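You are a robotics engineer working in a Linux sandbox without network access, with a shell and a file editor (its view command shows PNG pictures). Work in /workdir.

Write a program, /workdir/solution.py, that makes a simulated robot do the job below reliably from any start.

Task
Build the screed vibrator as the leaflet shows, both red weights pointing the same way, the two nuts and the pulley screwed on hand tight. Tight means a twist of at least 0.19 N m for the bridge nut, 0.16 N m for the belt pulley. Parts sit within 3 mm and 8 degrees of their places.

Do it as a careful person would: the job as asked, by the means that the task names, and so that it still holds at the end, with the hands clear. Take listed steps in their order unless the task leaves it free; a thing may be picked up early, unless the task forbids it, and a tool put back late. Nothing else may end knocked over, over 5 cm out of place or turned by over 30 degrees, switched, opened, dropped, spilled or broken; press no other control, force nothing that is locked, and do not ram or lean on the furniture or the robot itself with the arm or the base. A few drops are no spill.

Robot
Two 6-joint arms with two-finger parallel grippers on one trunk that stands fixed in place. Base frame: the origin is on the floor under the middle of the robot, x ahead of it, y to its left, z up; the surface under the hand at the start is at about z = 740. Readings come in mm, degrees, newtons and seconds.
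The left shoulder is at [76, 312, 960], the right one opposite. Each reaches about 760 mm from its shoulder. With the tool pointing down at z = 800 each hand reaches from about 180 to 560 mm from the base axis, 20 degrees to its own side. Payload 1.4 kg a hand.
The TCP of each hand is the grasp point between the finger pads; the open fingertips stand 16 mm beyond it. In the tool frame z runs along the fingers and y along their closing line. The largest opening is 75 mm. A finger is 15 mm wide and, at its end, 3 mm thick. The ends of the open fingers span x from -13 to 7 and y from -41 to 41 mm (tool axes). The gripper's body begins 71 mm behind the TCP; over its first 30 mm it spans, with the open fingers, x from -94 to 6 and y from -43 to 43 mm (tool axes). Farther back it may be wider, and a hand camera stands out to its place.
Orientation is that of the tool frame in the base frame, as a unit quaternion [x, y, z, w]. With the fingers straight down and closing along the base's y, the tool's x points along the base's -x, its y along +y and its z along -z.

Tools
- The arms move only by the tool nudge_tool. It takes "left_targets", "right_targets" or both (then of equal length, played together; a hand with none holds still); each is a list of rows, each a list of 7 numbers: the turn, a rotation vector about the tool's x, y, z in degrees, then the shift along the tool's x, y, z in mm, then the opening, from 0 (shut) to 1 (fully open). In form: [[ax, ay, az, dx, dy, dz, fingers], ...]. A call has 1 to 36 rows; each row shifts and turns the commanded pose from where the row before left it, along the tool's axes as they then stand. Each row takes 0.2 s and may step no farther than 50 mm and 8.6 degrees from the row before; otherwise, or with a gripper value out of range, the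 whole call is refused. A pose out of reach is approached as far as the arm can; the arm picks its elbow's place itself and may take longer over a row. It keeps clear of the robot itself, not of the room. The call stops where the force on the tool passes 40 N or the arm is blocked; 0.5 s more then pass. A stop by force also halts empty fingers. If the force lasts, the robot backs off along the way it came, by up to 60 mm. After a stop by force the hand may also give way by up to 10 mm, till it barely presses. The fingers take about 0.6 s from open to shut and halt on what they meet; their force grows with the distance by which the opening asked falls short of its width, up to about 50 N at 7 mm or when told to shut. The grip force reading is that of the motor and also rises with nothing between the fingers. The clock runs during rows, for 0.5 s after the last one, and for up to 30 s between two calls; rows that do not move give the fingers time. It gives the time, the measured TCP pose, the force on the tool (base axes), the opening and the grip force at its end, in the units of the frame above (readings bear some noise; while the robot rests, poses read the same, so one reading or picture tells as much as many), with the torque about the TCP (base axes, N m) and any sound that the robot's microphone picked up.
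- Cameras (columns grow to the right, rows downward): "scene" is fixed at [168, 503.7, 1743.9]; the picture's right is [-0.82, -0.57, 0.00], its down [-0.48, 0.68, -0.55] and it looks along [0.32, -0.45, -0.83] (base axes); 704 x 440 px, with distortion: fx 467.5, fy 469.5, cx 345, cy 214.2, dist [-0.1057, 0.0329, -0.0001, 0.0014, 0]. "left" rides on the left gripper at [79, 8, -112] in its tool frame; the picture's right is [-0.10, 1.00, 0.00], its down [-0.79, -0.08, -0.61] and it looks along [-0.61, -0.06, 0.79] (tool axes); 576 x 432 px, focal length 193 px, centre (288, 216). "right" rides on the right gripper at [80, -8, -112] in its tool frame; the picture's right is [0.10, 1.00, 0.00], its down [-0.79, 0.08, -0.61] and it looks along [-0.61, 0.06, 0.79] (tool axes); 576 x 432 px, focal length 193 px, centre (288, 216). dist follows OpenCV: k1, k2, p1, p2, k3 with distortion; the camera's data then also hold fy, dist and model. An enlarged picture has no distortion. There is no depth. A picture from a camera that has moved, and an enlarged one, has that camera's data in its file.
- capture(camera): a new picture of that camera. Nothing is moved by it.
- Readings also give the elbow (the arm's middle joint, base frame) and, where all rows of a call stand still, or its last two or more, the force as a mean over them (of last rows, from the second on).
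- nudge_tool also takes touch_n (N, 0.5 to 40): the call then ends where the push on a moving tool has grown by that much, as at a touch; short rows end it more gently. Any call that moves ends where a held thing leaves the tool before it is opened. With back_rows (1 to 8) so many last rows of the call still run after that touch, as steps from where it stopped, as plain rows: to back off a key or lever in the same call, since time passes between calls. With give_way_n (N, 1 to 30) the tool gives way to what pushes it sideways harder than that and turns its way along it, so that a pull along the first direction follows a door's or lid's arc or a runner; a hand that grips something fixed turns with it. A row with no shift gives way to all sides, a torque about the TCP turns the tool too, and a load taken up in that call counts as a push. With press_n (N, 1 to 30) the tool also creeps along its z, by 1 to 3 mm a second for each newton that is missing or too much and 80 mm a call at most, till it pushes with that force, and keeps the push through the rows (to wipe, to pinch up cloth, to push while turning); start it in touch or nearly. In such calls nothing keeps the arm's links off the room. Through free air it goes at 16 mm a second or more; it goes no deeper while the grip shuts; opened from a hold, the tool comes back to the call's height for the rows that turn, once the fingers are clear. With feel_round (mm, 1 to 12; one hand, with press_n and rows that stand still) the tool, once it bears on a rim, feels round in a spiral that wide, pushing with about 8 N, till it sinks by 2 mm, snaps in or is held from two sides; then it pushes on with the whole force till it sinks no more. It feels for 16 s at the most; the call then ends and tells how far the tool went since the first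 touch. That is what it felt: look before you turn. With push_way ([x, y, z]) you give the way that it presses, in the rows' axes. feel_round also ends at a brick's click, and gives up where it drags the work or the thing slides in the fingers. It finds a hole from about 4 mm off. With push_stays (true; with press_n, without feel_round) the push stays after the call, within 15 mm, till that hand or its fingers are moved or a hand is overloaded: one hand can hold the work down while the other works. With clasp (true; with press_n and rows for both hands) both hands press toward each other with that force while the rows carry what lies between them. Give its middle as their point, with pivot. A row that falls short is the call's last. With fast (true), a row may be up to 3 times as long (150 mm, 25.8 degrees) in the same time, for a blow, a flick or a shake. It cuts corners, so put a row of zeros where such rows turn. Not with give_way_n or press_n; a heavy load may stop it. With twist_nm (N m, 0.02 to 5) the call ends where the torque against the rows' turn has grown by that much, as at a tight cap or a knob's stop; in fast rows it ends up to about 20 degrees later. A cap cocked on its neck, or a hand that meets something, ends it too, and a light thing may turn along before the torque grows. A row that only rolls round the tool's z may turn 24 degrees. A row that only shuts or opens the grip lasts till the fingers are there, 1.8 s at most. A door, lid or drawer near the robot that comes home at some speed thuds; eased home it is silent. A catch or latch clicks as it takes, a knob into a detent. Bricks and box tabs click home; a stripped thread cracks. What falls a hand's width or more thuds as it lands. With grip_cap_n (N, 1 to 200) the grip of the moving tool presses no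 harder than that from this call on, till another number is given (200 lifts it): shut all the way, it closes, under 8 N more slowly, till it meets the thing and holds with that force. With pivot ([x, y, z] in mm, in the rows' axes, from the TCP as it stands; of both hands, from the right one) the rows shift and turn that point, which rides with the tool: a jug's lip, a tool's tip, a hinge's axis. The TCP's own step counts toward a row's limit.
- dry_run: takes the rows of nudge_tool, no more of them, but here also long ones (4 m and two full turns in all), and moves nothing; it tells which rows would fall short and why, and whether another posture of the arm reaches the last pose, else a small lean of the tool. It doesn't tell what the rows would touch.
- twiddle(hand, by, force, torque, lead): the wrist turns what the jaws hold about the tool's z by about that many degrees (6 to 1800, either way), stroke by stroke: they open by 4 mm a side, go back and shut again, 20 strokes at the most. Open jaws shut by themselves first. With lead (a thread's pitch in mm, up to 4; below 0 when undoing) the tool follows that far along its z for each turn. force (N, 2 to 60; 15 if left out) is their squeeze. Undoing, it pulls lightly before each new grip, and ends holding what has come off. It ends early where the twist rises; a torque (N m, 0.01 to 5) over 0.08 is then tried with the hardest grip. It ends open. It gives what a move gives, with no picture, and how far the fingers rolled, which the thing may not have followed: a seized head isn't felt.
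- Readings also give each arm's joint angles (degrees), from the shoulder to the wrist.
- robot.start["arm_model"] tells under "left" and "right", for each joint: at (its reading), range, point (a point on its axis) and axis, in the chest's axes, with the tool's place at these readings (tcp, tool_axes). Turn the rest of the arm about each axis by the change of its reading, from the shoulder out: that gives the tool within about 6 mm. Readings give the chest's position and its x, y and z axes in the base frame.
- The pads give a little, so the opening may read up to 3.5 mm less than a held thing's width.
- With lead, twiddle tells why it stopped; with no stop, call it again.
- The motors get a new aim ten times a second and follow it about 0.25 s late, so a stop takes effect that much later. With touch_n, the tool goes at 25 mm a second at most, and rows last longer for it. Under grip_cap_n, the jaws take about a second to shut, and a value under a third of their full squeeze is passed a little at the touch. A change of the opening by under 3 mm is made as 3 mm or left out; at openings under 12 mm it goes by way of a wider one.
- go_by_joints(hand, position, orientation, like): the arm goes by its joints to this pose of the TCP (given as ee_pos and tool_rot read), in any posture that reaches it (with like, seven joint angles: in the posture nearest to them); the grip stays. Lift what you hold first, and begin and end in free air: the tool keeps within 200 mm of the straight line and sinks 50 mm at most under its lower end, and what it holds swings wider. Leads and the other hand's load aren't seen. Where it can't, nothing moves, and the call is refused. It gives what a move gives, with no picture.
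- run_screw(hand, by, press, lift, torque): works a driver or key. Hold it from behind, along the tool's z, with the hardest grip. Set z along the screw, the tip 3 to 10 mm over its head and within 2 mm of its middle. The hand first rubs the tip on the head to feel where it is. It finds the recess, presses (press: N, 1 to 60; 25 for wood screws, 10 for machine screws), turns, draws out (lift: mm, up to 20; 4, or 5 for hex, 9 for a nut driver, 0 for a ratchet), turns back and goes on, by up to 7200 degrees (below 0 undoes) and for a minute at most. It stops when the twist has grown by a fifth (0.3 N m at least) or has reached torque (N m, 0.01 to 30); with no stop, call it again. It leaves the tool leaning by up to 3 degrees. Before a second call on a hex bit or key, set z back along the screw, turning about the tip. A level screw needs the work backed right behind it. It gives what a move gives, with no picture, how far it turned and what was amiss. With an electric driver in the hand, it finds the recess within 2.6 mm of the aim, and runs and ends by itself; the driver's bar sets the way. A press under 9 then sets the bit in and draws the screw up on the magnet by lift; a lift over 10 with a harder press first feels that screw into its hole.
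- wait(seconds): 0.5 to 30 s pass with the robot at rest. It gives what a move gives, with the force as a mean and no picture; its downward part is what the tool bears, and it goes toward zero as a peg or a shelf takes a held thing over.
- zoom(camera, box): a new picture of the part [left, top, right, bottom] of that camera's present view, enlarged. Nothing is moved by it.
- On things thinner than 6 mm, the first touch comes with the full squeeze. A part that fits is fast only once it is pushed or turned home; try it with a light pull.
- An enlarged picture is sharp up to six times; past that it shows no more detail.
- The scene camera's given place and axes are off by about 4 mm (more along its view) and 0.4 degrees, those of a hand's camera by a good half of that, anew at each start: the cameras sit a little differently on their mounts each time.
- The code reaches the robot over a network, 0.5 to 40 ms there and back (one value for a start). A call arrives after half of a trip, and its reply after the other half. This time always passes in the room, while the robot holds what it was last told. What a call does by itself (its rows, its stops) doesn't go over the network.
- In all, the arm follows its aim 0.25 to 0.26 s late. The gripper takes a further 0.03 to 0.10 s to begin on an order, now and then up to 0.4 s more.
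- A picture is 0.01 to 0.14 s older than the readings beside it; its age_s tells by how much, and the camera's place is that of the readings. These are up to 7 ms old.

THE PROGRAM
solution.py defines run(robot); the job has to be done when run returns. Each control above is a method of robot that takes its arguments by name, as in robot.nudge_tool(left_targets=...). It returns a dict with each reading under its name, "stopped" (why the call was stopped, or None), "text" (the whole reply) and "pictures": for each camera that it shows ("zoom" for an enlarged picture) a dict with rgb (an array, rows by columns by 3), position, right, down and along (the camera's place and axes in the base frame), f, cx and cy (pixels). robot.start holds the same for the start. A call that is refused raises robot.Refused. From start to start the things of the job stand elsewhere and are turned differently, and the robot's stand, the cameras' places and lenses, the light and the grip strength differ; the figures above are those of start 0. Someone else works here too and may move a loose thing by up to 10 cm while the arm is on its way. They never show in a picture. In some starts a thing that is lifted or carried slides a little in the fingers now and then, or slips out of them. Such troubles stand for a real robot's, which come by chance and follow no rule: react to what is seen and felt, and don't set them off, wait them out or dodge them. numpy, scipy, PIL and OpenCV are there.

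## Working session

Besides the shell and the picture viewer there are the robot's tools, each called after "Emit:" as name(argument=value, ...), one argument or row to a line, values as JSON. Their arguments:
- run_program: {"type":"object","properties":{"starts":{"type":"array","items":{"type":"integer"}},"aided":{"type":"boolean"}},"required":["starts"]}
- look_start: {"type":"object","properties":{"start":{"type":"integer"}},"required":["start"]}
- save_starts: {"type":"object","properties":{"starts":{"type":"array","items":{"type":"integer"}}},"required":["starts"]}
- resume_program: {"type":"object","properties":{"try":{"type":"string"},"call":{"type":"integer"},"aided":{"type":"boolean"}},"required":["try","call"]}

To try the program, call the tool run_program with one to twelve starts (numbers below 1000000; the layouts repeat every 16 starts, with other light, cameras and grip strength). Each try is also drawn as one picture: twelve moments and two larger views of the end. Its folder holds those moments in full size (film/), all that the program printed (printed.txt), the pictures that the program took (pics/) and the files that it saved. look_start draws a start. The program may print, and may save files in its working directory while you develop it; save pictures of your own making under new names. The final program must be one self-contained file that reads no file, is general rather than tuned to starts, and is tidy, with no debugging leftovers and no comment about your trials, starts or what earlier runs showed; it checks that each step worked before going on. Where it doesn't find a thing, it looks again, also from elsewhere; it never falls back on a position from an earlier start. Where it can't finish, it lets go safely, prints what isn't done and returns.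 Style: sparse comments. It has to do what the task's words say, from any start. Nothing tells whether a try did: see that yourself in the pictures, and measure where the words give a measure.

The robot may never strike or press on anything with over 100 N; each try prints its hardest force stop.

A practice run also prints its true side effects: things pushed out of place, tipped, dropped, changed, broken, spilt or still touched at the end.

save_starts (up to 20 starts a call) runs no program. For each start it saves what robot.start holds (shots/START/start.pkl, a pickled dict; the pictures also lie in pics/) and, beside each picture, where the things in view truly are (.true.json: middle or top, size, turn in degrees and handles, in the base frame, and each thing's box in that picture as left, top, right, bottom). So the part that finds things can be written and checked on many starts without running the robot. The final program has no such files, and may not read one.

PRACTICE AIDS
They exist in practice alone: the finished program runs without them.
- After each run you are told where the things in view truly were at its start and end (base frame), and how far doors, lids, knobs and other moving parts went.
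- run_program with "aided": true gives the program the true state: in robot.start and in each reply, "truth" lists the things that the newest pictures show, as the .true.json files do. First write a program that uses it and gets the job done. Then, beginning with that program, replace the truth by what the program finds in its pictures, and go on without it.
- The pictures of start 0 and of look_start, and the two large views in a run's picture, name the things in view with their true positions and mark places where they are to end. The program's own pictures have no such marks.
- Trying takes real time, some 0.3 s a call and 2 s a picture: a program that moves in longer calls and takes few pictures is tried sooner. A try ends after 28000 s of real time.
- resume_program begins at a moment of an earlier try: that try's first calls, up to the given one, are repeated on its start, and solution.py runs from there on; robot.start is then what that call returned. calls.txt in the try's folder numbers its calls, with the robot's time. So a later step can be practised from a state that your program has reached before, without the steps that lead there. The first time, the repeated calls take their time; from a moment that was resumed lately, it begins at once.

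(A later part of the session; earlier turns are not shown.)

View /workdir/runs/056_start107/film.png

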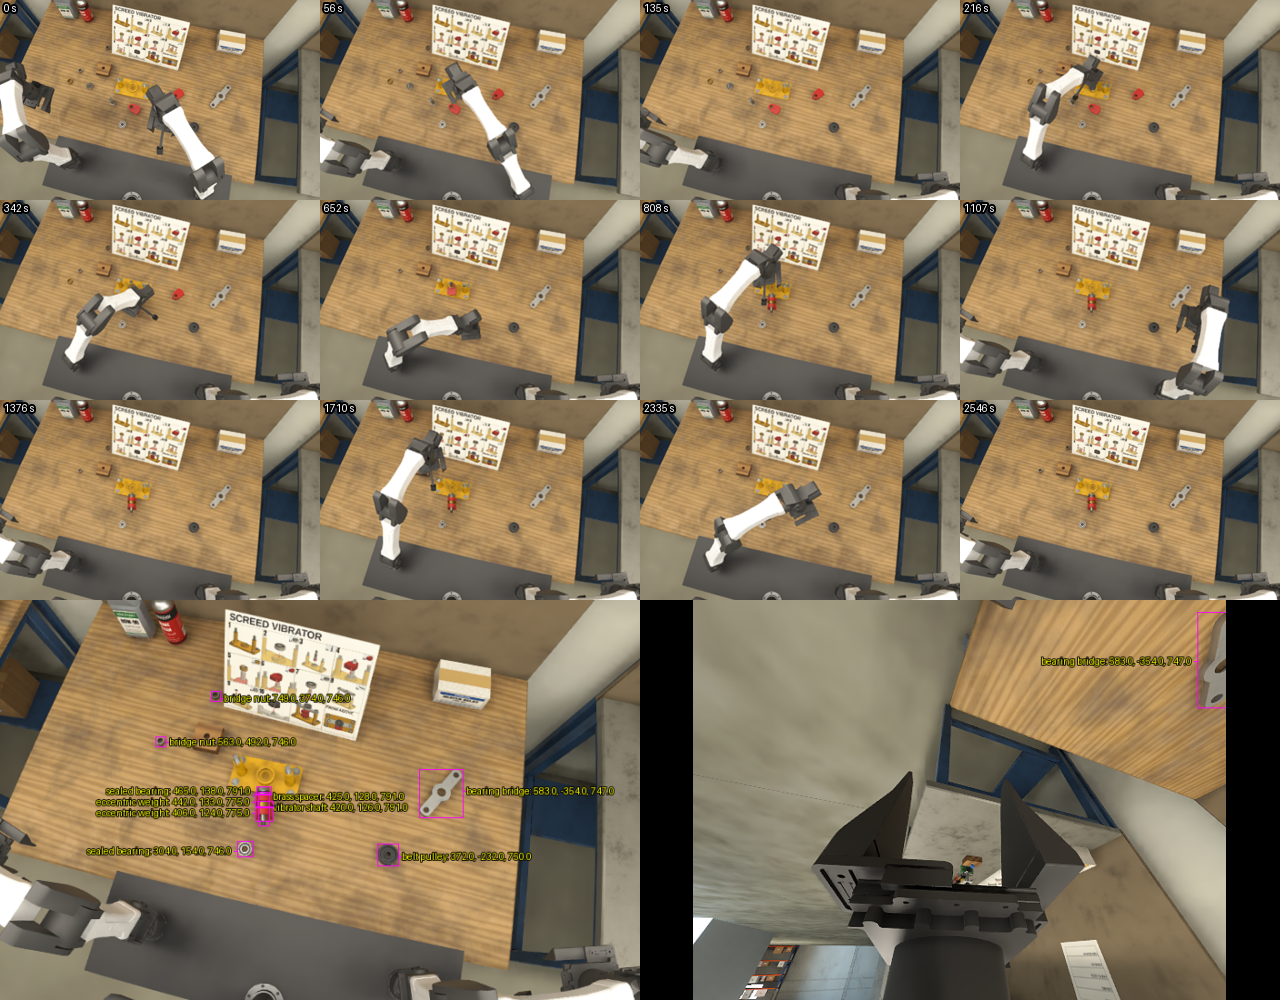

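```bash
cd /workdir && cat src/i_job.py
```

```text
# ---------------------------------------------------------------- the assembly

WEIGHTS_YAW = 270    # heavy side toward the robot, where the hand has room between the posts
HOVER = 25.0


@dataclass(eq=False)
class Stage:
    """One step of the leaflet. Levels are those of the part's underside over the bench."""
    name: str
    kind: Kind
    level: float                # when it is home
    entry: float                # where it meets what it goes on
    rest: float                 # from where on it may be let go
    yaws: tuple = tuple(range(0, 360, 10))
    at: tuple = (0, 0)
    rides: bool = False         # on the shaft
    press: float = 12.0
    pitch: float = 0.0
    part: Part = None

    def rises(self, over=HOVER):
        """The heights over home through which the hand carries the part; bearings are pressed the last way."""
        return steps_to(self.entry + over - self.level, self.rest - 2 - self.level if self.kind is BEARING else 0)


def leaflet():
    shaft_yaws = tuple(WEIGHTS_YAW + sixth + more for sixth in SIXTHS for more in (0, -6, 6))
    return [Stage("lower bearing", BEARING, SEAT_FLOOR, 24.7, 26, press=30),
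            Stage("shaft", SHAFT, SHAFT_LEVEL, 30.8, 27, shaft_yaws, press=20),
            Stage("lower weight", WEIGHT, 37, SHAFT_TOP, 85, rides=True),
            Stage("spacer", SPACER, 55, SHAFT_TOP, 85, rides=True),
            Stage("upper weight", WEIGHT, 68, SHAFT_TOP, 85, rides=True),
            Stage("upper bearing", BEARING, 88.3, SHAFT_TOP, 107.5, rides=True, press=32),
            Stage("bridge", BRIDGE, 90.2, SHAFT_TOP, 103, (90, 270), press=20),
            *(Stage(f"{which} nut", NUT, 104.5, STUD_TOP, 117.9, at=at, pitch=2.0) for which, at in zip(("first", "second"), POSTS)),
            Stage("pulley", PULLEY, 109.5, SHAFT_TOP, 119, pitch=1.75)]


def reddish(rgb):
    r, g, b = cv2.GaussianBlur(rgb, (0, 0), 1).astype(float).transpose(2, 0, 1) + 4
    return (r > 1.8 * g) & (r > 1.8 * b)


class Assembly:
    """Fits the parts one after the other and checks each of them."""

    def __init__(self, bench):
        self.bench, self.survey, self.stages = bench, Survey(bench), leaflet()
        self.handler = Handler(bench, self.survey)
        self.done = []

    def fitted(self, kind):
        return [stage.part for stage in self.stages if stage.kind is kind and stage.part and stage.part.state == "fitted"]

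    def place(self, stage, like=None):
        """The pose of the part at home, turned like the given one."""
        if stage.rides:
            T = self.fitted(SHAFT)[0].pose @ shift(z=stage.level - SHAFT_LEVEL)
        else:
            T = self.bench.base.pose @ shift(*stage.at, stage.level)
        return T if like is None else T @ spin(bearing_of((inv(T) @ like)[:, 0]))

    def goals(self, stage):
        if stage.kind is not WEIGHT:
            return [self.place(stage) @ spin(yaw) for yaw in stage.yaws]
        below = [part for part in self.fitted(WEIGHT) if part is not stage.part]
        return [self.place(stage, below[0].pose)] if below else [self.place(stage) @ spin(yaw) for yaw in SIXTHS]

    def finishes(self, stage, planner):
        if stage.pitch:
            return planner.screwing(self.place(stage)[:3, 3], stage.rises())
        return planner.finishes(self.goals(stage), stage.rises())

    # ---- measuring

    def sight_shaft(self, hand):
        """Measures how the shaft leans in its bearing, and while it is bare how it is turned."""
        bench, shaft = self.bench, self.fitted(SHAFT)[0]
        riders = [stage.part for stage in self.stages if stage.rides and stage.part and stage.part.state == "fitted"]
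        stand = self.place(self.stages[1], shaft.pose)
        top = [stage for stage in self.done if stage.rides and stage.kind is BEARING]
        shape = SHAFT.shape[3:] + [Moved(body, shift(z=stage.level - SHAFT_LEVEL)) for stage in top for body in BEARING.shape]
        view = hand.look(apply(stand, (0, 0, 78)), 36)
        into, others = inv(hand.camera(view)), bench.screens(view, [shaft, *(stage.part for stage in top)])
        poses = [into @ stand @ about((0, 0, 6), rot(lean)) for lean in disc(6, 1.5)]
        moves = disc(1.5, 0.5) @ (into @ stand)[:3, :3].T
        fit = view.find(shape, poses, moves, 0.4, (2, 2, 0.1 if riders else 3, 0.5, 0.5, 0.5), others)
        if riders:
            fit = view.refine(shape, fit.pose, (6, 6, 0.1, 0.05, 0.05, 0.3), (3, 2, 1.5, 1, 1), others, prior=into @ stand)
        else:
            fits = [view.refine(shape, fit.pose @ spin(yaw), (1, 1, 4, 0.3, 0.3, 0.3), (3, 2, 1.5, 1, 1), others) for yaw in range(-24, 31, 6)]
            fit = max(fits, key=lambda f: f.quality)
        E = inv(into @ stand) @ fit.pose  #DBG
        log("shaft", fit.quality, fit.seen, E[:3, 3], rotvec(E), "top", apply(E, (0, 0, 95))[:2], "yaw", bearing_of((inv(into @ bench.base.pose) @ fit.pose)[:, 0]))  #DBG
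        keep("shaft", view, shape, fit.pose, others)  #DBG
        if fit.quality < 0.4 or fit.seen < 0.1:
            return False
        move = inv(into) @ fit.pose @ inv(shaft.pose)
        for part in (shaft, *riders):
            part.pose = move @ part.pose
        return True

    def gauge(self, hand, stage, span, aside=1.0):
        """How far a part is short of home, within a span over it and that far aside; None if it is not seen there."""
        part, kind = stage.part, stage.kind
        home = self.place(stage, part.pose)
        view = hand.look(apply(home, (*kind.middle, (kind.height + span) / 2)), max(kind.radius, (kind.height + span) / 2) + aside + 7)
        into, others = inv(hand.camera(view)), self.bench.screens(view, [part])
        guess, middle = into @ home @ shift(z=span / 2), (0, 0, kind.height / 2)
        moves = disc(aside, 0.5, np.arange(-span / 2 - 2, span / 2 + 2, 0.6)) @ guess[:3, :3].T
        turns = range(-30, 30, 5) if kind.period in (60, 360) else (0,)
        fit = view.find(kind.shape, [guess @ spin(turn) for turn in turns], moves, 0.5, (1, 1, 4, 0.3, 0.3, 3), others)
        if fit.quality < 0.62:
            most = min(18, 600 / kind.bulk)
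            poses = [guess @ about(middle, rot(lean)) for lean in most * disc(1, 1 / 3)]
            fit = max(fit, view.find(kind.shape, poses, moves, 0.5, (4, 4, 4, 1, 1, 3), others), key=lambda f: f.quality)
        E = inv(into @ home) @ fit.pose
        log("gauge", stage.name, fit.quality, fit.seen, E[:3, 3], rotvec(E))  #DBG
        keep("gauge", view, kind.shape, fit.pose, others)  #DBG
        if fit.quality < (0.41 if kind is WEIGHT else 0.49) + aside / 100:
            return None
        part.pose = home @ E
        return float(E[2, 3])

    def short_of_home(self, hand, stage):
        for _ in range(2):
            if (short := self.gauge(hand, stage, stage.rest - stage.level)) is not None:
                return short
            hand.slide(shift(z=4), 4)
            self.bench.orient(hand)
        stage.part.state = "lost"
        raise Trouble(f"the {stage.name} is not seen at its place")

    def weights_yaw(self, hand):
        """Where the red weights point, from what shows of them under the bridge, and how well that agrees."""
        bench, weights = self.bench, self.fitted(WEIGHT)
        view = hand.look(apply(bench.base.pose, (0, 0, 62)), 68)
        base = inv(hand.camera(view)) @ bench.base.pose
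        above = [(p.kind.shape, base @ inv(bench.base.pose) @ p.pose) for kind in (BRIDGE, NUT, PULLEY) for p in self.fitted(kind)]
        free = ~view.silhouette([*view.blockers, *above, ([body for body in BASE.shape if body.z1 > 30], base)], 2)
        red, levels = reddish(view.rgb) & free, [stage.level for stage in self.stages if stage.kind is WEIGHT]

        def agreement(yaw):
            mask = view.silhouette([(WEIGHT.shape, base @ shift(z=level) @ spin(yaw)) for level in levels]) & free
            return (mask & red).sum() / max(1, (mask | red).sum())

        yaw = max(range(0, 360, 3), key=agreement)
        log("weights", yaw, agreement(yaw), red.sum())  #DBG
        for part, level in zip(weights, levels):
            part.pose = bench.base.pose @ shift(z=level) @ spin(yaw)
        keep("weights", view, WEIGHT.shape, base @ shift(z=68) @ spin(yaw), above)  #DBG
        return yaw, agreement(yaw)

    # ---- moving finely

    def aim(self, hand, goal, points, within, lead=None, tries=8):
        """Brings points of the tool to rest where the goal has them; gives the joints' lead that did it."""
        command = hand.joints_for(goal) + (hand.lead() if lead is None else lead)
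        points = np.atleast_2d(points)
        for attempt in range(tries):
            if hand.swoop(command, 14):
                raise Trouble("the arm was stopped")
            self.bench.orient(hand)
            misses, turn = hand.error(goal, points)
            miss, worst = misses.mean(0), np.linalg.norm(misses[:, :2], axis=1).max()
            log("aim", miss, turn)  #DBG
            turn *= attempt < 2 or norm(turn) > 0.8 or worst > norm(miss[:2]) + 0.4
            gain = 1.0 if attempt < 2 or worst > 2 else 0.6
            move = shift(*(gain * miss)) @ about(apply(hand.pose(), points.mean(0)), rot(gain * turn))
            command = command + hand.joints_for(move @ hand.pose()) - hand.joints_for(hand.pose())
            if worst < within * (1 + 0.1 * attempt) and -6 < miss[2] < within + 1.3 and norm(turn) < 1.5 * within + 0.4:
                break
        if worst > 3:
            raise Trouble("the hand does not come to rest at its aim")
        return command - hand.joints_for(goal)

    def offset(self, hand, goal):
        """Where the held part is in the axes of its goal."""
        return (inv(goal) @ hand.pose() @ hand.held.in_hand)[:3, 3]

    def line_up(self, hand, stage, goal):
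        """Holds the part just over what it goes on; gives its goal as now measured."""
        part, bench = hand.held, self.bench
        holes = [(-POST_Y, 0, 0), (POST_Y, 0, 0)] if stage.kind is BRIDGE else [(0, 0, 0)]
        bench.orient(hand)
        self.handler.inspect(hand)
        if stage.rides:
            self.sight_shaft(hand)
            goal = min(self.goals(stage), key=lambda T: norm(rotvec(inv(goal) @ T))) if stage.kind is WEIGHT else self.place(stage, goal)
        for _ in range(3):
            if not stage.kind.period:
                part.in_hand = twin_near(part.kind, part.in_hand, inv(hand.pose()) @ goal)
            if Planner(bench, part, 2.5).placing(hand, inv(part.in_hand), [goal], stage.rises(10)) is None:
                raise Trouble(f"the {part.kind.name} cannot be fitted as it sits in the fingers")
            self.aim(hand, goal @ shift(z=stage.entry + 5 - stage.level) @ inv(part.in_hand), apply(part.in_hand, holes), 0.7)
            if self.handler.inspect(hand) < 0.8:
                break
        return goal

    def sink(self, hand, stage, goal):
        """Lowers the held part, working it on where it catches; tells whether it can be let go there."""
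        in_hand, guided = hand.held.in_hand, stage.rest - stage.level
        point, enough = in_hand[:3, 3], guided if stage.pitch or stage.kind is BEARING else 6 if stage.rides else 1.5
        twists = {WEIGHT: (4, -8, 13, -18, 24, -30), BRIDGE: (0.6, -1.2, 1.2)}.get(stage.kind, (3, -6, 6, -6, 6))
        moving, firm = True, 4
        for i, twist in enumerate((0, *twists)):
            if moving:
                hand.lower(point, -goal[:3, 2], self.offset(hand, goal)[2] + 3, 1.3)
            held = inv(goal) @ hand.pose() @ in_hand
            centred = goal @ shift(z=held[2, 3]) @ spin(bearing_of(held[:, 0])) @ inv(in_hand)
            if not twist or held[2, 3] < enough:
                hand.push(point, -3 * UP)
            elif held[2, 3] < guided + 1:
                firm = min(firm + (1.5 if stage.kind is BRIDGE else 5.5), stage.press + 6)
                hand.stir(hand.pose(), point, -firm * UP, 2, np.clip(twist, -4, 4))
            else:
                hand.stir(centred, point, -4 * UP, min(1.5 + 1.5 * i, 6), twist)
            self.bench.orient(hand)
            offset = self.offset(hand, goal)
            log("sink", stage.name, twist, firm, held[:3, 3], offset, rotvec(inv(goal) @ hand.pose() @ in_hand))  #DBG
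            if offset[2] < enough or offset[2] > stage.entry - stage.level - 1.5 > 20:
                break
            if moving := offset[2] < held[2, 3] - 2:
                hand.push(point, -0.5 * UP)
        if firm > 10:
            hand.push(point, -0.4 * firm * UP)
        return offset[2] < guided and (offset[2] < stage.entry - stage.level - 4 or norm(offset[:2]) < (2.5 if stage.pitch else 1.6))

    def put_on(self, stage):
        """Fetches the part and brings it onto its seat; it is still held then."""
        plan = self.handler.fetch(stage.kind.name, lambda planner: self.finishes(stage, planner))
        hand, goal = plan.hand, plan.goal
        stage.part, hand.fix = hand.held, np.eye(4)
        self.bench.travel(hand, hand.joints_for(goal @ shift(z=stage.rises()[-1]) @ inv(stage.part.in_hand)))
        for _ in range(3):
            goal = self.line_up(hand, stage, goal)
            if self.sink(hand, stage, goal):
                return plan
            hand.push(stage.part.in_hand[:3, 3], 0 * UP)
            hand.lift(stage.rises()[-1] - self.offset(hand, goal)[2])
        raise Trouble(f"the {stage.name} does not go on")

    def back_off(self, hand):
        tips = apply(hand.pose(), PAD)
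        hand.slide(shift(z=max(25, self.bench.height_to_clear(shift(*tips)))), 8)

    def hover(self, hand, T, jaws, rise):
        hand.fix, hand.jaws = np.eye(4), jaws
        self.bench.travel(hand, hand.joints_for(shift(z=rise) @ T))
        self.bench.orient(hand)

    def press(self, stage, force):
        """Presses a part home with the fingertips, toward its high side; gives the hand that did it, if there was room."""
        part = stage.part
        top, jaws = apply(part.pose, part.kind.height * UP), 0 if part.kind is SHAFT else PRESS_JAWS
        rise = max(25, self.bench.height_to_clear(shift(*top)))
        plan = Planner(self.bench, part).pressing(top, rise, force, jaws)
        if plan is None:
            return None
        hand, T, tip = plan.hand, plan.grip, lowest_tip(plan.grip[:3, :3]) * (1, 0, 1)
        way = -UP + (0.12 * self.fitted(WEIGHT)[0].pose[:3, 1] if stage.rides else 0)
        if part.kind is BEARING:
            across = np.cross(T[:3, 1], UP)
            T = shift(*(np.clip(70 * (self.place(stage) - part.pose)[:3, 2] @ across, -3, 3) * across)) @ T
        self.hover(hand, T, jaws, rise)
        self.aim(hand, shift(z=7) @ T, tip, 1.0)
        hand.slide(shift(z=hand.error(T, tip)[0][2] - 1.5), 3)
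        hand.stir(hand.pose(), tip, force * way, 4, rows=26)
        for share in (1, 0.4, 0):
            hand.push(tip, share * force * way)
            log("press", share * force, apply(inv(self.bench.base.pose) @ hand.pose(), tip), hand.force)  #DBG
        self.back_off(hand)
        return hand

    def right_shaft(self):
        """The weights tip the shaft in its bearing; the hand sets it upright by its end, so that the bridge drops home."""
        shaft, bench = self.fitted(SHAFT)[0], self.bench
        level = max(111, (inv(bench.base.pose) @ self.fitted(BRIDGE)[0].pose)[2, 3] + BRIDGE.height + 2)
        end, jaws = (level - SHAFT_LEVEL) * UP, 30
        plan = Planner(bench, shaft, 2).pressing(apply(shaft.pose, end), 30, 6, jaws)
        if plan is None or level > SHAFT_TOP - 3:
            return None
        hand, T = plan.hand, shift(*(3.5 * np.cross(UP, plan.grip[:3, 1]))) @ plan.grip
        self.hover(hand, T, jaws, 30)
        self.aim(hand, shift(z=SHAFT_TOP + 2 - level) @ T, PAD, 1.5)
        self.sight_shaft(hand)
        hand.slide(shift(z=hand.error(T, PAD)[0][2]), 3)
        hand.rest()
        point = apply(inv(hand.pose()) @ shaft.pose, end) * (1, 0, 1)
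        hand.set_jaws(0)
        home, target = self.place(self.stages[1]), hand.pose()
        for _ in range(8):
            hand.blend([hand.leaning(hand.joints_for(target), point, -6 * UP)] * 6)
            bench.orient(hand)
            miss = (apply(home, end) - apply(hand.pose(), point)) * (1, 1, 0)
            log("right shaft", miss, hand.opening, hand.force)  #DBG
            if norm(miss) < 0.6:
                break
            target = about(apply(home, 9 * UP), rot(np.degrees(np.cross(UP, miss)) / (end[2] - 9))) @ target
        hand.push(point, -1 * UP)
        hand.set_jaws(jaws)
        self.back_off(hand)
        return hand

    def watch(self, stage):
        """Brings a hand's camera to a part on the base."""
        point = self.place(stage)[:3, 3]
        for hand in sorted(self.bench.hands, key=lambda h: norm(shoulder(h.side) - point)):
            if (joints := self.bench.viewpoint(hand, point, 0, 15, 0, 130)) is not None:
                self.hover(hand, hand.model(joints), FULL_OPENING, 0)
                return hand
        raise Trouble(f"the {stage.name} cannot be looked at")

    # ---- the steps

    def stack(self, stage):
        if stage.part and stage.part.state == "fitted":
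            hand = self.watch(stage)
        else:
            hand = self.put_on(stage).hand
            self.handler.let_go(hand, "fitted")
            self.back_off(hand)
        presses, allowed = 0, 3.5 if stage.kind in (WEIGHT, SPACER) else 2.3
        for attempt in range(7):
            self.bench.orient(hand)
            if stage.rides or stage.kind is BRIDGE:
                self.sight_shaft(hand)
            short = self.short_of_home(hand, stage)
            if short < allowed and lean_of(inv(self.place(stage)) @ stage.part.pose) < 4 and (presses or stage.kind is not BEARING):
                if stage.rides:
                    stage.part.pose = self.place(stage, stage.part.pose)
                return
            if stage.kind is BRIDGE and short > 3.5 and attempt % 3 < 2:
                hand = self.right_shaft()
            elif attempt < 6:
                hand, presses = self.press(stage, min(stage.press + 5 * presses, 33)), presses + 1
            if hand is None:
                break
        if stage.kind not in (BEARING, SHAFT):
            stage.part.state, stage.part.perched = "loose", True
        raise Trouble(f"the {stage.name} does not go home")

    def fit_bridge(self, stage):
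        self.stack(stage)
        for fixed in (self.stages[1], *(s for s in self.stages if s.rides), stage):
            fixed.part.pose = self.place(fixed, fixed.part.pose)
        self.bench.landmarks.append(stage.part)

    def turn_back(self, stage, plan):
        tool = self.place(stage, plan.goal) @ plan.grip
        angle = wrap(bearing_of(tool[:, 1]) - bearing_of(plan.hand.pose()[:, 1]) - 60) + 60
        plan.hand.turn(self.place(stage)[:3, 3], angle, rise=10)

    def regrip(self, stage, plan, lead):
        """Brings the open jaws to the beginning of the stroke; gives how far from home the part is, and the lead."""
        hand, part = plan.hand, stage.part
        self.turn_back(stage, plan)
        if lead is None:
            self.bench.orient(hand)
            self.gauge(hand, stage, stage.rest - stage.level)
        short = (inv(self.place(stage)) @ part.pose)[2, 3]
        goal = twin_near(stage.kind, self.place(stage, part.pose), plan.goal) @ plan.grip
        lead = self.aim(hand, shift(z=short + 1) @ goal, PAD, 1.6, lead, 5)
        short = self.short_of_home(hand, stage)
        for _ in range(5):
            miss = hand.error(shift(z=max(short, 0)) @ goal, PAD)[0][2]
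            if -1.5 < miss < 3:
                break
            log("finish", miss)  #DBG
            hand.slide(shift(z=miss), 3)
        return short, lead

    def stroke(self, stage, hand, angle, down=0.0, aside=0.0, **options):
        """Turns the part clockwise and lets go of it; gives how far the hand went, and whether the twist stopped it."""
        part, home = stage.part, self.place(stage)
        if not hand.held:
            hand.set_jaws(0)
            if not hand.grips(stage.kind):
                raise Trouble(f"the fingers missed the {stage.name}")
        if aside:
            ends = [about(home[:3, 3], rz(turn)) @ hand.pose() for turn in (0, -angle)]
            aside = max((aside, -aside), key=lambda force: min(
                joint_margin(hand.side, hand.leaning(hand.joints_for(T), PAD, force * T[:3, 1] - down * UP)) for T in ends))
            for share in (0.5, 1):
                hand.push(PAD, share * (aside * hand.pose()[:3, 1] - down * UP))
        start, pose = hand.heading(), hand.pose() @ part.in_hand if hand.held else part.pose
        stopped = TWIST_STOP in hand.turn(home[:3, 3], -angle, -stage.pitch * angle / 360, down=down, aside=aside, **options)
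        if stopped:
            hand.turn(home[:3, 3], -3, step=1.5)
        turned = wrap(start - hand.heading() - 60) + 60
        log("stroke", stage.name, angle, turned, bool(stopped), "torque", hand.torque[2] + np.cross((hand.pose() - home)[:3, 3], hand.force)[2] / 1000, hand.force, hand.opening)  #DBG
        if aside:
            hand.push(PAD, 0.4 * (aside * hand.pose()[:3, 1] - down * UP))
        if stopped or aside:
            hand.push(PAD, 0 * UP)
        short = max(0, (inv(home) @ pose)[2, 3] - stage.pitch * turned / 360)
        part.pose, part.state, hand.held = self.place(stage, pose @ spin(-turned)) @ shift(z=short), "fitted", None
        hand.set_jaws(screwing_jaws(stage.kind))
        return turned, stopped

    def start_thread(self, stage):
        if stage.part and stage.part.state == "fitted":
            plan = best_of(self.finishes(stage, Planner(self.bench, stage.part)))
            if plan is None:
                raise Trouble(f"there is no room to turn the {stage.name}")
            self.hover(plan.hand, plan.goal @ plan.grip, screwing_jaws(stage.kind), stage.rises()[-1])
        else:
            plan = self.put_on(stage)
            self.stroke(stage, plan.hand, plan.stroke, down=2, twist_nm=0.35)
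        return plan

    def screw_nut(self, stage):
        plan, lead, stops = self.start_thread(stage), None, 0
        for _ in range(int(3600 / plan.stroke)):
            short, lead = self.regrip(stage, plan, lead)
            angle = wrap(plan.hand.heading() - (bearing_of((plan.goal @ plan.grip)[:, 1]) - 90)) + plan.stroke
            turned, stopped = self.stroke(stage, plan.hand, angle, down=1, step=8 if short > 2.3 else 4, twist_nm=0.35)
            stops = stops + 1 if stopped else 0
            if stops > 1 and turned < 12 and short < min(0.6 + 0.4 * stops, 2.6):
                self.turn_back(stage, plan)
                return self.back_off(plan.hand)
        raise Trouble(f"the {stage.name} does not come tight")

    def screw_pulley(self, stage):
        """The shaft turns freely, so the last strokes brake it by bearing on it."""
        plan, lead = self.start_thread(stage), None
        hand, yaw, turned, braked, braking, tight = plan.hand, None, 0, 0, False, False
        for _ in range(int(4800 / plan.stroke)):
            short, lead = self.regrip(stage, plan, lead)
            before, (yaw, agreement) = yaw, self.weights_yaw(hand)
            if tight and agreement < 0.85:
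                yaw = before - turned
            lag = np.inf if before is None else abs(wrap(before - yaw - turned))
            follows = lag < (10 if braking else turned / 2)
            if braking:
                braked += max(0, turned - lag)
            tight = tight or follows and braked > 25 and short < 2.3
            braking = braking or follows
            to_go = (yaw - WEIGHTS_YAW + 7) % 360 - 7
            if tight and to_go < 5:
                return self.back_off(hand)
            if tight:
                turned, _ = self.stroke(stage, hand, min(to_go, plan.stroke), step=5)
            elif braking:
                turned, _ = self.stroke(stage, hand, 55, down=22, aside=20, step=4)
            else:
                turned, _ = self.stroke(stage, hand, plan.stroke, down=1)
        raise Trouble(f"the {stage.name} does not come tight")

    def search_place(self, stage, part):
        """A part that was lost over its place may have fallen onto it."""
        stage.part, part.pose = part, min(self.goals(stage), key=lambda T: norm(rotvec(inv(part.pose) @ T)))
        for hand in self.survey.views_of(part):
            self.bench.orient(hand)
            if stage.rides:
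                self.sight_shaft(hand)
            if (short := self.gauge(hand, stage, stage.entry - stage.level + 2, 9)) is not None:
                aside = norm((inv(self.place(stage)) @ part.pose)[:2, 3])
                part.perched = short > stage.rest - stage.level + 0.5 or aside > 3.5
                part.state = "loose" if part.perched else "fitted"

    def recover(self, stage):
        self.handler.free_hands()
        for part in self.bench.parts:
            if part.state == "lost" and part.kind.name in PARTS_LIST:
                self.survey.search_bench(part)
                if part.state == "lost" and part.kind is stage.kind and norm((part.pose - self.place(stage))[:2, 3]) < 40:
                    self.search_place(stage, part)
                self.survey.search_perches(part)
        if self.survey.missing():
            self.survey.everything()

    def build(self):
        for stage in self.stages[len(self.done):]:
            step = {BRIDGE: self.fit_bridge, NUT: self.screw_nut, PULLEY: self.screw_pulley}.get(stage.kind, self.stack)
            for attempt in range(10):
                try:
                    if attempt:
                        self.recover(stage)
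                    step(stage)
                    break
                except Trouble as trouble:
                    print(f"{stage.name}: {trouble}")
            else:
                raise Trouble(f"the {stage.name} could not be fitted")
            self.done.append(stage)
            checkpoint(self)  #DBG

    def leave(self):
        with suppress(Trouble):
            if any(hand.held for hand in self.bench.hands):
                self.handler.free_hands()
        for hand in self.bench.hands:
            with suppress(Trouble):
                self.bench.park(hand)


def run(robot):
    assembly = Assembly(Bench(robot))
    try:
        assembly.bench.get_bearings()
        assembly.survey.everything()
        assembly.build()
    except Trouble as trouble:
        print(f"Gave up: {trouble}. Not done:", ", ".join(s.name for s in assembly.stages if s not in assembly.done))
    assembly.leave()
```

```bash
cd /workdir && sed -n '1,156p' runs/056_start107/log.txt | grep -v swinging | cut -c1-200 | sed -n '1,140p'; sed -n '520,548p' runs/056_start107/calls.txt | cut -c1-260; ls runs/056_start107/k | sed -n '1,80p' | tr '\n' ' '
```

```text
[5 5s] route 0 None 6.0 load 0
[9 10s] route 0 None 6.0 load 0
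[32 38s] route 0 None 6.0 load 0
[57 75s] route 0 None 6.0 load 0
[58 79s] route 0 None 6.0 load 0
[63 98s] blob [390.93  96.86 751.4 ] 38.89 weight 0.98
[64 109s] blob [297.3  151.48 751.4 ] 20.07 bearing 0.94
[65 119s] blob [404.87 235.44 751.4 ] 15.8 shaft 0.8
[66 125s] blob [500.75 -87.74 751.4 ] 13.98 None 0.0
[66 125s] route 0 None 6.0 load 0
[70 140s] blob [ 535.04 -117.81  751.4 ] 47.03 weight 0.95
[71 149s] blob [ 364.38 -238.86  751.4 ] 39.04 pulley 0.85
[71 149s] route 0 None 6.0 load 0
[75 167s] blob [595.39 350.12 751.4 ] 64.59 block 0.92
[76 175s] blob [476.06 401.25 751.4 ] 20.88 bearing 0.93
[77 181s] blob [559.25 489.54 751.4 ] 18.04 nut 0.99
[78 187s] blob [740.7  368.48 751.4 ] 16.56 nut 0.93
[78 188s] route 0 None 6.0 load 0
[83 194s] blob [475.67 527.58 751.4 ] 21.66 spacer 0.94
[83 194s] route 0 None 6.0 load 0
[86 197s] route 0 None 6.0 load 0
[89 200s] route 0 None 6.0 load 0
[92 203s] route 0 None 6.0 load 0
[93 204s] route 0 None 6.0 load 0
[96 207s] route 0 None 6.0 load 0
[99 210s] route 0 None 6.0 load 0
[103 216s] blob [ 556.68 -356.14  751.4 ] 101.22 bridge 0.99
[103 216s] route 0 None 6.0 load 0
[106 219s] clutter 32
[106 219s] PRINT c0 106
[106 219s] DONE 0 survey
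[106 220s] plan bearing [476.35 400.08] left fit 21.45 gap 7.0 tilt 22.0 to [513.91 145.55] 0.0
[106 220s] route 0 None 6.0 load 0
[107 223s] route 0 None 6.0 load 0
[110 226s] sight bearing 13 0.79 1.0 [-0.64 -0.22 -1.57]
[117 231s] sight bearing 6 0.68 1.0 [ 0.07 -0.08  0.13]
[121 234s] grip error [ 0.39 -0.15 -0.51] [-0.06 -0.06  0.06]
[128 242s] held bearing 0.76 0.93 [0.77 0.14 1.64] [ 0.39 -0.6   0.  ] 38.7
[128 242s] route 175 None 1.0 load 1.69
[131 248s] orient 0.84 0.82 [0.7  0.7  0.13] [-0.01 -0.05  0.14]
[132 249s] held bearing 0.73 0.93 [-0.24 -0.06 -0.1 ] [-0.33  1.39  0.  ] 38.7
[135 253s] orient 0.85 0.67 [-0.88 -2.39 -0.07] [-0.03  0.1  -0.21]
[135 253s] aim [-2.57 -3.47 -1.39] [-0.11 -0.03 -0.34]
[138 258s] orient 0.85 0.65 [ 0.03 -0.03 -0.09] [-0.01 -0.01 -0.01]
[138 258s] aim [ 0.39 -0.19  0.62] [0.15 0.18 0.17]
[139 258s] held bearing 0.78 0.93 [ 0.05  0.02 -0.01] [-0.01 -0.04 -0.  ] 38.7
[144 265s] orient 0.85 0.61 [-0.57  0.49 -0.46] [ 0.04 -0.01  0.02]
[144 265s] sink lower bearing 0 4 [ 0.21 -0.17  2.95] [ 0.5  -0.34  3.42] [ 0.04 -0.34 -0.05]
[149 272s] orient 0.87 0.86 [1.16 0.75 1.16] [-0.09 -0.19  0.05]
[150 273s] gauge lower bearing 0.82 1.0 [ 0.01 -0.13 -0.4 ] [-0.    0.27  0.  ]
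[150 273s] route 0 None 5.34 load 0
[153 275s] orient 0.88 0.86 [ 0.47 -0.16  0.21] [-0.03 -0.12  0.04]
[156 279s] orient 0.85 0.74 [-0.62 -1.13 -0.21] [ 0.01  0.06 -0.1 ]
[156 279s] aim [-1.32 -1.41 -2.13] [ 0.22 -0.03 -0.09]
[161 283s] orient 0.86 0.73 [-0.3  -0.08 -0.06] [ 0.    0.03 -0.01]
[161 283s] aim [0.23 0.09 0.11] [-0.05 -0.08 -0.03]
[164 297s] press 30 [-8.14  1.65 18.35] [ 2.4  0.1 28.7]
[165 299s] press 12.0 [-1.03  0.33 27.92] [-2.5 -0.1 14.5]
[166 301s] press 0 [ 0.59  0.03 31.56] [ 2.5 -0.7  1.3]
[169 307s] orient 0.89 0.86 [0.84 0.69 0.92] [-0.08 -0.14  0.07]
[170 308s] gauge lower bearing 0.78 1.0 [-0.01 -0.13 -0.4 ] [-0.    0.27  0.  ]
[170 308s] PRINT c1 170
[170 308s] DONE 1 lower bearing
[170 308s] plan shaft [403.34 234.8 ] left fit 30.17 gap 7.0 tilt 22.0 to [513.91 145.55] 0.0
[170 308s] route 175 None 1.0 load 0
[173 311s] orient 0.82 0.65 [-0.33  0.42 -0.77] [-0.07  0.07  0.02]
[174 311s] sight shaft 13 0.85 1.0 [ 1.79  0.43 -0.68]
[182 317s] sight shaft 6 0.85 1.0 [ 0.09 -0.47 -0.14]
[186 320s] grip error [ 0.02 -0.63  0.26] [-0.01  0.08 -0.12]
[193 329s] held shaft 0.72 0.85 [ 0.11 -1.26  1.21] [-0.46  0.18 -0.84] 18.6
[193 329s] route 220 None 1.0 load 3.08
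[197 336s] orient 0.88 0.82 [ 0.69 -1.    0.72] [-0.06 -0.23 -0.  ]
[198 337s] held shaft 0.82 0.86 [ 0.46 -0.06 -1.48] [-0.11 -0.45  0.28] 18.6
[201 341s] orient 0.86 0.83 [-0.01 -0.27 -0.01] [-0.02  0.01 -0.05]
[201 341s] aim [-2.08  0.24 -1.26] [ 0.2   0.44 -0.28]
[204 346s] orient 0.84 0.82 [-0.33  0.01 -0.14] [0.02 0.03 0.  ]
[204 346s] aim [-0.02  0.36  0.9 ] [-0.04  0.18  0.27]
[205 347s] held shaft 0.8 0.86 [ 0.03 -0.01 -0.07] [ 0.09  0.03 -0.01] 18.6
[210 356s] orient 0.84 0.8 [-0.43  0.88 -1.1 ] [-0.03  0.18  0.08]
[210 356s] sink shaft 0 4 [ 0.42 -0.97  7.92] [ 0.31 -0.82  8.53] [-0.09 -0.27 -0.14]
[213 369s] orient 0.84 0.81 [-1.18  0.54 -1.02] [0.1  0.22 0.06]
[213 369s] sink shaft 3 9.5 [ 0.31 -0.82  8.53] [-0.35 -0.4   4.92] [ 0.09 -0.11  2.18]
[218 387s] orient 0.84 0.79 [-1.48  0.07 -1.4 ] [ 0.03  0.37 -0.14]
[218 387s] sink shaft -6 15.0 [ 0.44 -1.53  5.82] [-0.34  0.11  1.47] [ 0.11 -0.25 -0.96]
[224 397s] orient 0.87 0.84 [ 3.39 -0.75  3.85] [-0.1  -0.73  0.04]
[225 398s] gauge shaft 0.85 1.0 [ 0.15 -0.31  1.68] [ 0.05 -0.41  1.66]
[225 398s] PRINT c2 225
[225 398s] DONE 2 shaft
[225 398s] plan weight [396.46 108.76] left fit 20.02 gap 7.0 tilt 22.0 to [514.12 145.29] 0.0
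[225 398s] route 175 None 1.35 load 0
[228 402s] orient 0.78 0.58 [-2.89 -1.38 -0.1 ] [-0.06  0.6  -0.31]
[229 403s] sight weight 13 0.97 1.0 [ 2.4   0.98 -1.23]
[236 407s] sight weight 6 0.99 1.0 [-0.02 -0.26  0.39]
[254 419s] grip error [-0.17  0.44  0.8 ] [-0.05  0.04  0.06]
[262 428s] held weight 0.93 0.87 [0.07 0.37 0.65] [ 0.35 -0.15 -0.15] 47.7
[262 428s] route 175 None 0.5 load 4.45
[265 434s] orient 0.9 0.88 [1.07 1.77 0.85] [ 0.04 -0.18  0.22]
[266 435s] held weight 0.94 0.87 [ 0.02  0.01 -0.06] [-0.03 -0.03 -0.02] 47.7
[267 436s] shaft 0.76 0.69 [ 0.97 -0.61  0.31] [ 0.2  -0.23 -1.05] top [ 0.59 -0.95] yaw 35.65
[270 440s] orient 0.88 0.88 [-0.7  -2.35 -0.1 ] [ 0.03 -0.01 -0.24]
[270 440s] aim [-1.54 -2.96 -1.15] [0.33 0.16 0.16]
[273 445s] orient 0.87 0.89 [-0.03  0.21  0.11] [-0.02 -0.   -0.01]
[273 445s] aim [ 0.26 -0.22  1.34] [ 0.02 -0.11 -0.15]
[274 445s] held weight 0.95 0.87 [-0.   -0.    0.01] [0.01 0.   0.  ] 47.7
[282 460s] orient 0.87 0.82 [-0.78  0.75 -1.49] [-0.11  0.28  0.13]
[282 460s] sink lower weight 0 4 [ 0.69  0.78 52.3 ] [ 1.03  0.34 53.16] [0.19 0.07 0.02]
[285 473s] orient 0.87 0.71 [-0.41 -0.52  0.9 ] [ 0.07 -0.01 -0.11]
[285 473s] sink lower weight 4 4 [ 1.03  0.34 53.16] [-1.5  -4.15 37.88] [-1.49 -0.01  3.78]
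[294 495s] orient 0.9 0.44 [-0.02 -0.   -0.91] [-0.07  0.11 -0.01]
[294 495s] sink lower weight -8 4 [-0.1  -1.44  0.34] [-0.17 -1.69  1.36] [-0.8  -0.22  3.97]
[299 502s] orient 0.89 0.72 [0.82 0.28 1.27] [ 0.1  -0.25  0.02]
[300 503s] shaft 0.62 0.75 [0.   0.01 0.06] [0.45 0.95 0.  ] top [ 1.58 -0.74] yaw 35.65
[301 504s] gauge lower weight 1.0 0.65 [-0.37 -0.98  1.42] [ 1.03  0.12 -0.11]
[301 504s] PRINT c3 301
[301 504s] DONE 3 lower weight
[301 504s] plan spacer [476.92 528.42] left fit 20.7 gap 7.0 tilt 15.0 to [514.56 145.67] 0.0
[301 504s] route 175 None 3.85 load 0
[304 508s] sight spacer 13 0.85 1.0 [1.74 1.86 0.14]
[313 514s] sight spacer 6 0.86 1.0 [ 0.24  0.15 -0.18]
[331 526s] grip error [ 0.02 -0.44  0.33] [ 0.15 -0.25 -0.02]
[338 534s] held spacer 0.91 0.91 [-0.52 -0.1   0.05] [0.53 0.3  0.  ] 30.6
[338 534s] route 175 None 1.0 load 1.87
[341 540s] orient 0.89 0.77 [0.2  0.32 0.92] [ 0.03 -0.11 -0.05]
[342 541s] held spacer 0.94 0.91 [ 0.   -0.   -0.01] [-0.02  0.01 -0.  ] 30.6
[343 542s] shaft 0.66 0.76 [0.   0.   0.03] [0.29 0.56 0.  ] top [ 0.94 -0.47] yaw 35.66
[347 547s] orient 0.89 0.76 [ 0.01 -0.03 -0.17] [ 0.07 -0.01  0.04]
[347 547s] aim [-1.72 -1.37 -0.61] [0.09 0.04 0.1 ]
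[350 551s] orient 0.87 0.76 [-0.36 -0.87 -0.16] [-0.05  0.03 -0.09]
[350 551s] aim [-0.8  -1.25 -0.08] [0.04 0.07 0.  ]
[353 556s] orient 0.88 0.76 [ 0.21  0.05 -0.16] [ 0.03  0.01 -0.01]
[353 556s] aim [-0.21  0.15 -0.73] [0.16 0.2  0.  ]
[354 556s] held spacer 0.92 0.91 [ 0.02  0.   -0.02] [-0.03 -0.02  0.  ] 30.6
[366 577s] orient 0.86 0.76 [-0.42  0.63 -0.79] [-0.07  0.1   0.03]
[366 577s] sink spacer 0 4 [ 1.42 -0.63 34.26] [ 0.58 -0.56 34.35] [-0.01 -0.79  0.06]
[370 592s] orient 0.87 0.74 [-0.11  0.11  0.78] [ 0.02 -0.03  0.09]
[370 592s] sink spacer 3 4 [ 0.58 -0.56 34.35] [-4.08 -0.03 18.47] [-0.08  1.46  2.99]
[378 611s] orient 0.87 0.71 [ 0.15 -0.16 -0.73] [0.01 0.03 0.  ]
[378 611s] sink spacer -6 4 [-2.52  0.16  1.7 ] [-2.92  0.53  2.13] [-0.12  0.79  3.07]
[383 618s] orient 0.9 0.76 [0.3  0.55 0.94] [-0.01 -0.08 -0.01]
[384 619s] shaft 0.6 0.64 [0.   0.   0.02] [-2.67 -2.19  0.  ] top [-3.63  4.43] yaw 35.71
520 684.4 s nudge_tool
521 685.4 s wait
522 686.5 s wait
523 686.5 s zoom
524 686.6 s zoom
525 688.2 s nudge_tool
526 689.7 s nudge_tool
527 691.2 s nudge_tool
528 692.8 s nudge_tool
529 694.3 s nudge_tool
530 695.9 s nudge_tool
531 697.4 s nudge_tool
532 698.5 s nudge_tool
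533 700.3 s nudge_tool
534 701.3 s wait
535 701.3 s zoom
536 703.1 s nudge_tool
537 704.3 s nudge_tool
538 706.8 s nudge_tool
539 707.8 s wait
540 707.9 s zoom
541 708.0 s zoom
542 708.2 s zoom
543 709.6 s nudge_tool
544 710.6 s wait
545 710.7 s zoom
546 710.8 s zoom
547 712.4 s nudge_tool
548 713.4 s wait
0013_fingers.jpg 0014_base.jpg 0017_base.jpg 0020_base.jpg 0023_base.jpg 0026_base.jpg 0029_base.jpg 0032_base.jpg 0036_fingers.jpg 0037_base.jpg 0040_base.jpg 0043_base.jpg 0047_base.jpg 0050_base.jpg 0054_base.jpg 0057_base.jpg 0063_blob.jpg 0064_blob.jpg 0065_blob.jpg 0066_around.jpg 0070_blob.jpg 0071_around.jpg 0071_blob.jpg 0075_blob.jpg 0076_blob.jpg 0077_blob.jpg 0078_around.jpg 0078_blob.jpg 0083_around.jpg 0083_blob.jpg 0086_around.jpg 0089_around.jpg 0092_around.jpg 0096_around.jpg 0099_around.jpg 0103_around.jpg 0103_blob.jpg 0106_around.jpg 0110_sight.jpg 0117_sight.jpg 0128_held.jpg 0131_orient.jpg 0132_held.jpg 0135_orient.jpg 0138_orient.jpg 0139_held.jpg 0144_orient.jpg 0149_orient.jpg 0150_gauge.jpg 0153_orient.jpg 0156_orient.jpg 0161_orient.jpg 0169_orient.jpg 0170_gauge.jpg 0173_orient.jpg 0174_sight.jpg 0182_sight.jpg 0193_held.jpg 0197_orient.jpg 0198_held.jpg 0201_orient.jpg 0204_orient.jpg 0205_held.jpg 0210_orient.jpg 0213_orient.jpg 0218_orient.jpg 0224_orient.jpg 0225_gauge.jpg 0228_orient.jpg 0229_sight.jpg 0236_sight.jpg 0262_held.jpg 0265_orient.jpg 0266_held.jpg 0267_shaft.jpg 0270_orient.jpg 0273_orient.jpg 0274_held.jpg 0282_orient.jpg 0285_orient.jpg 
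```

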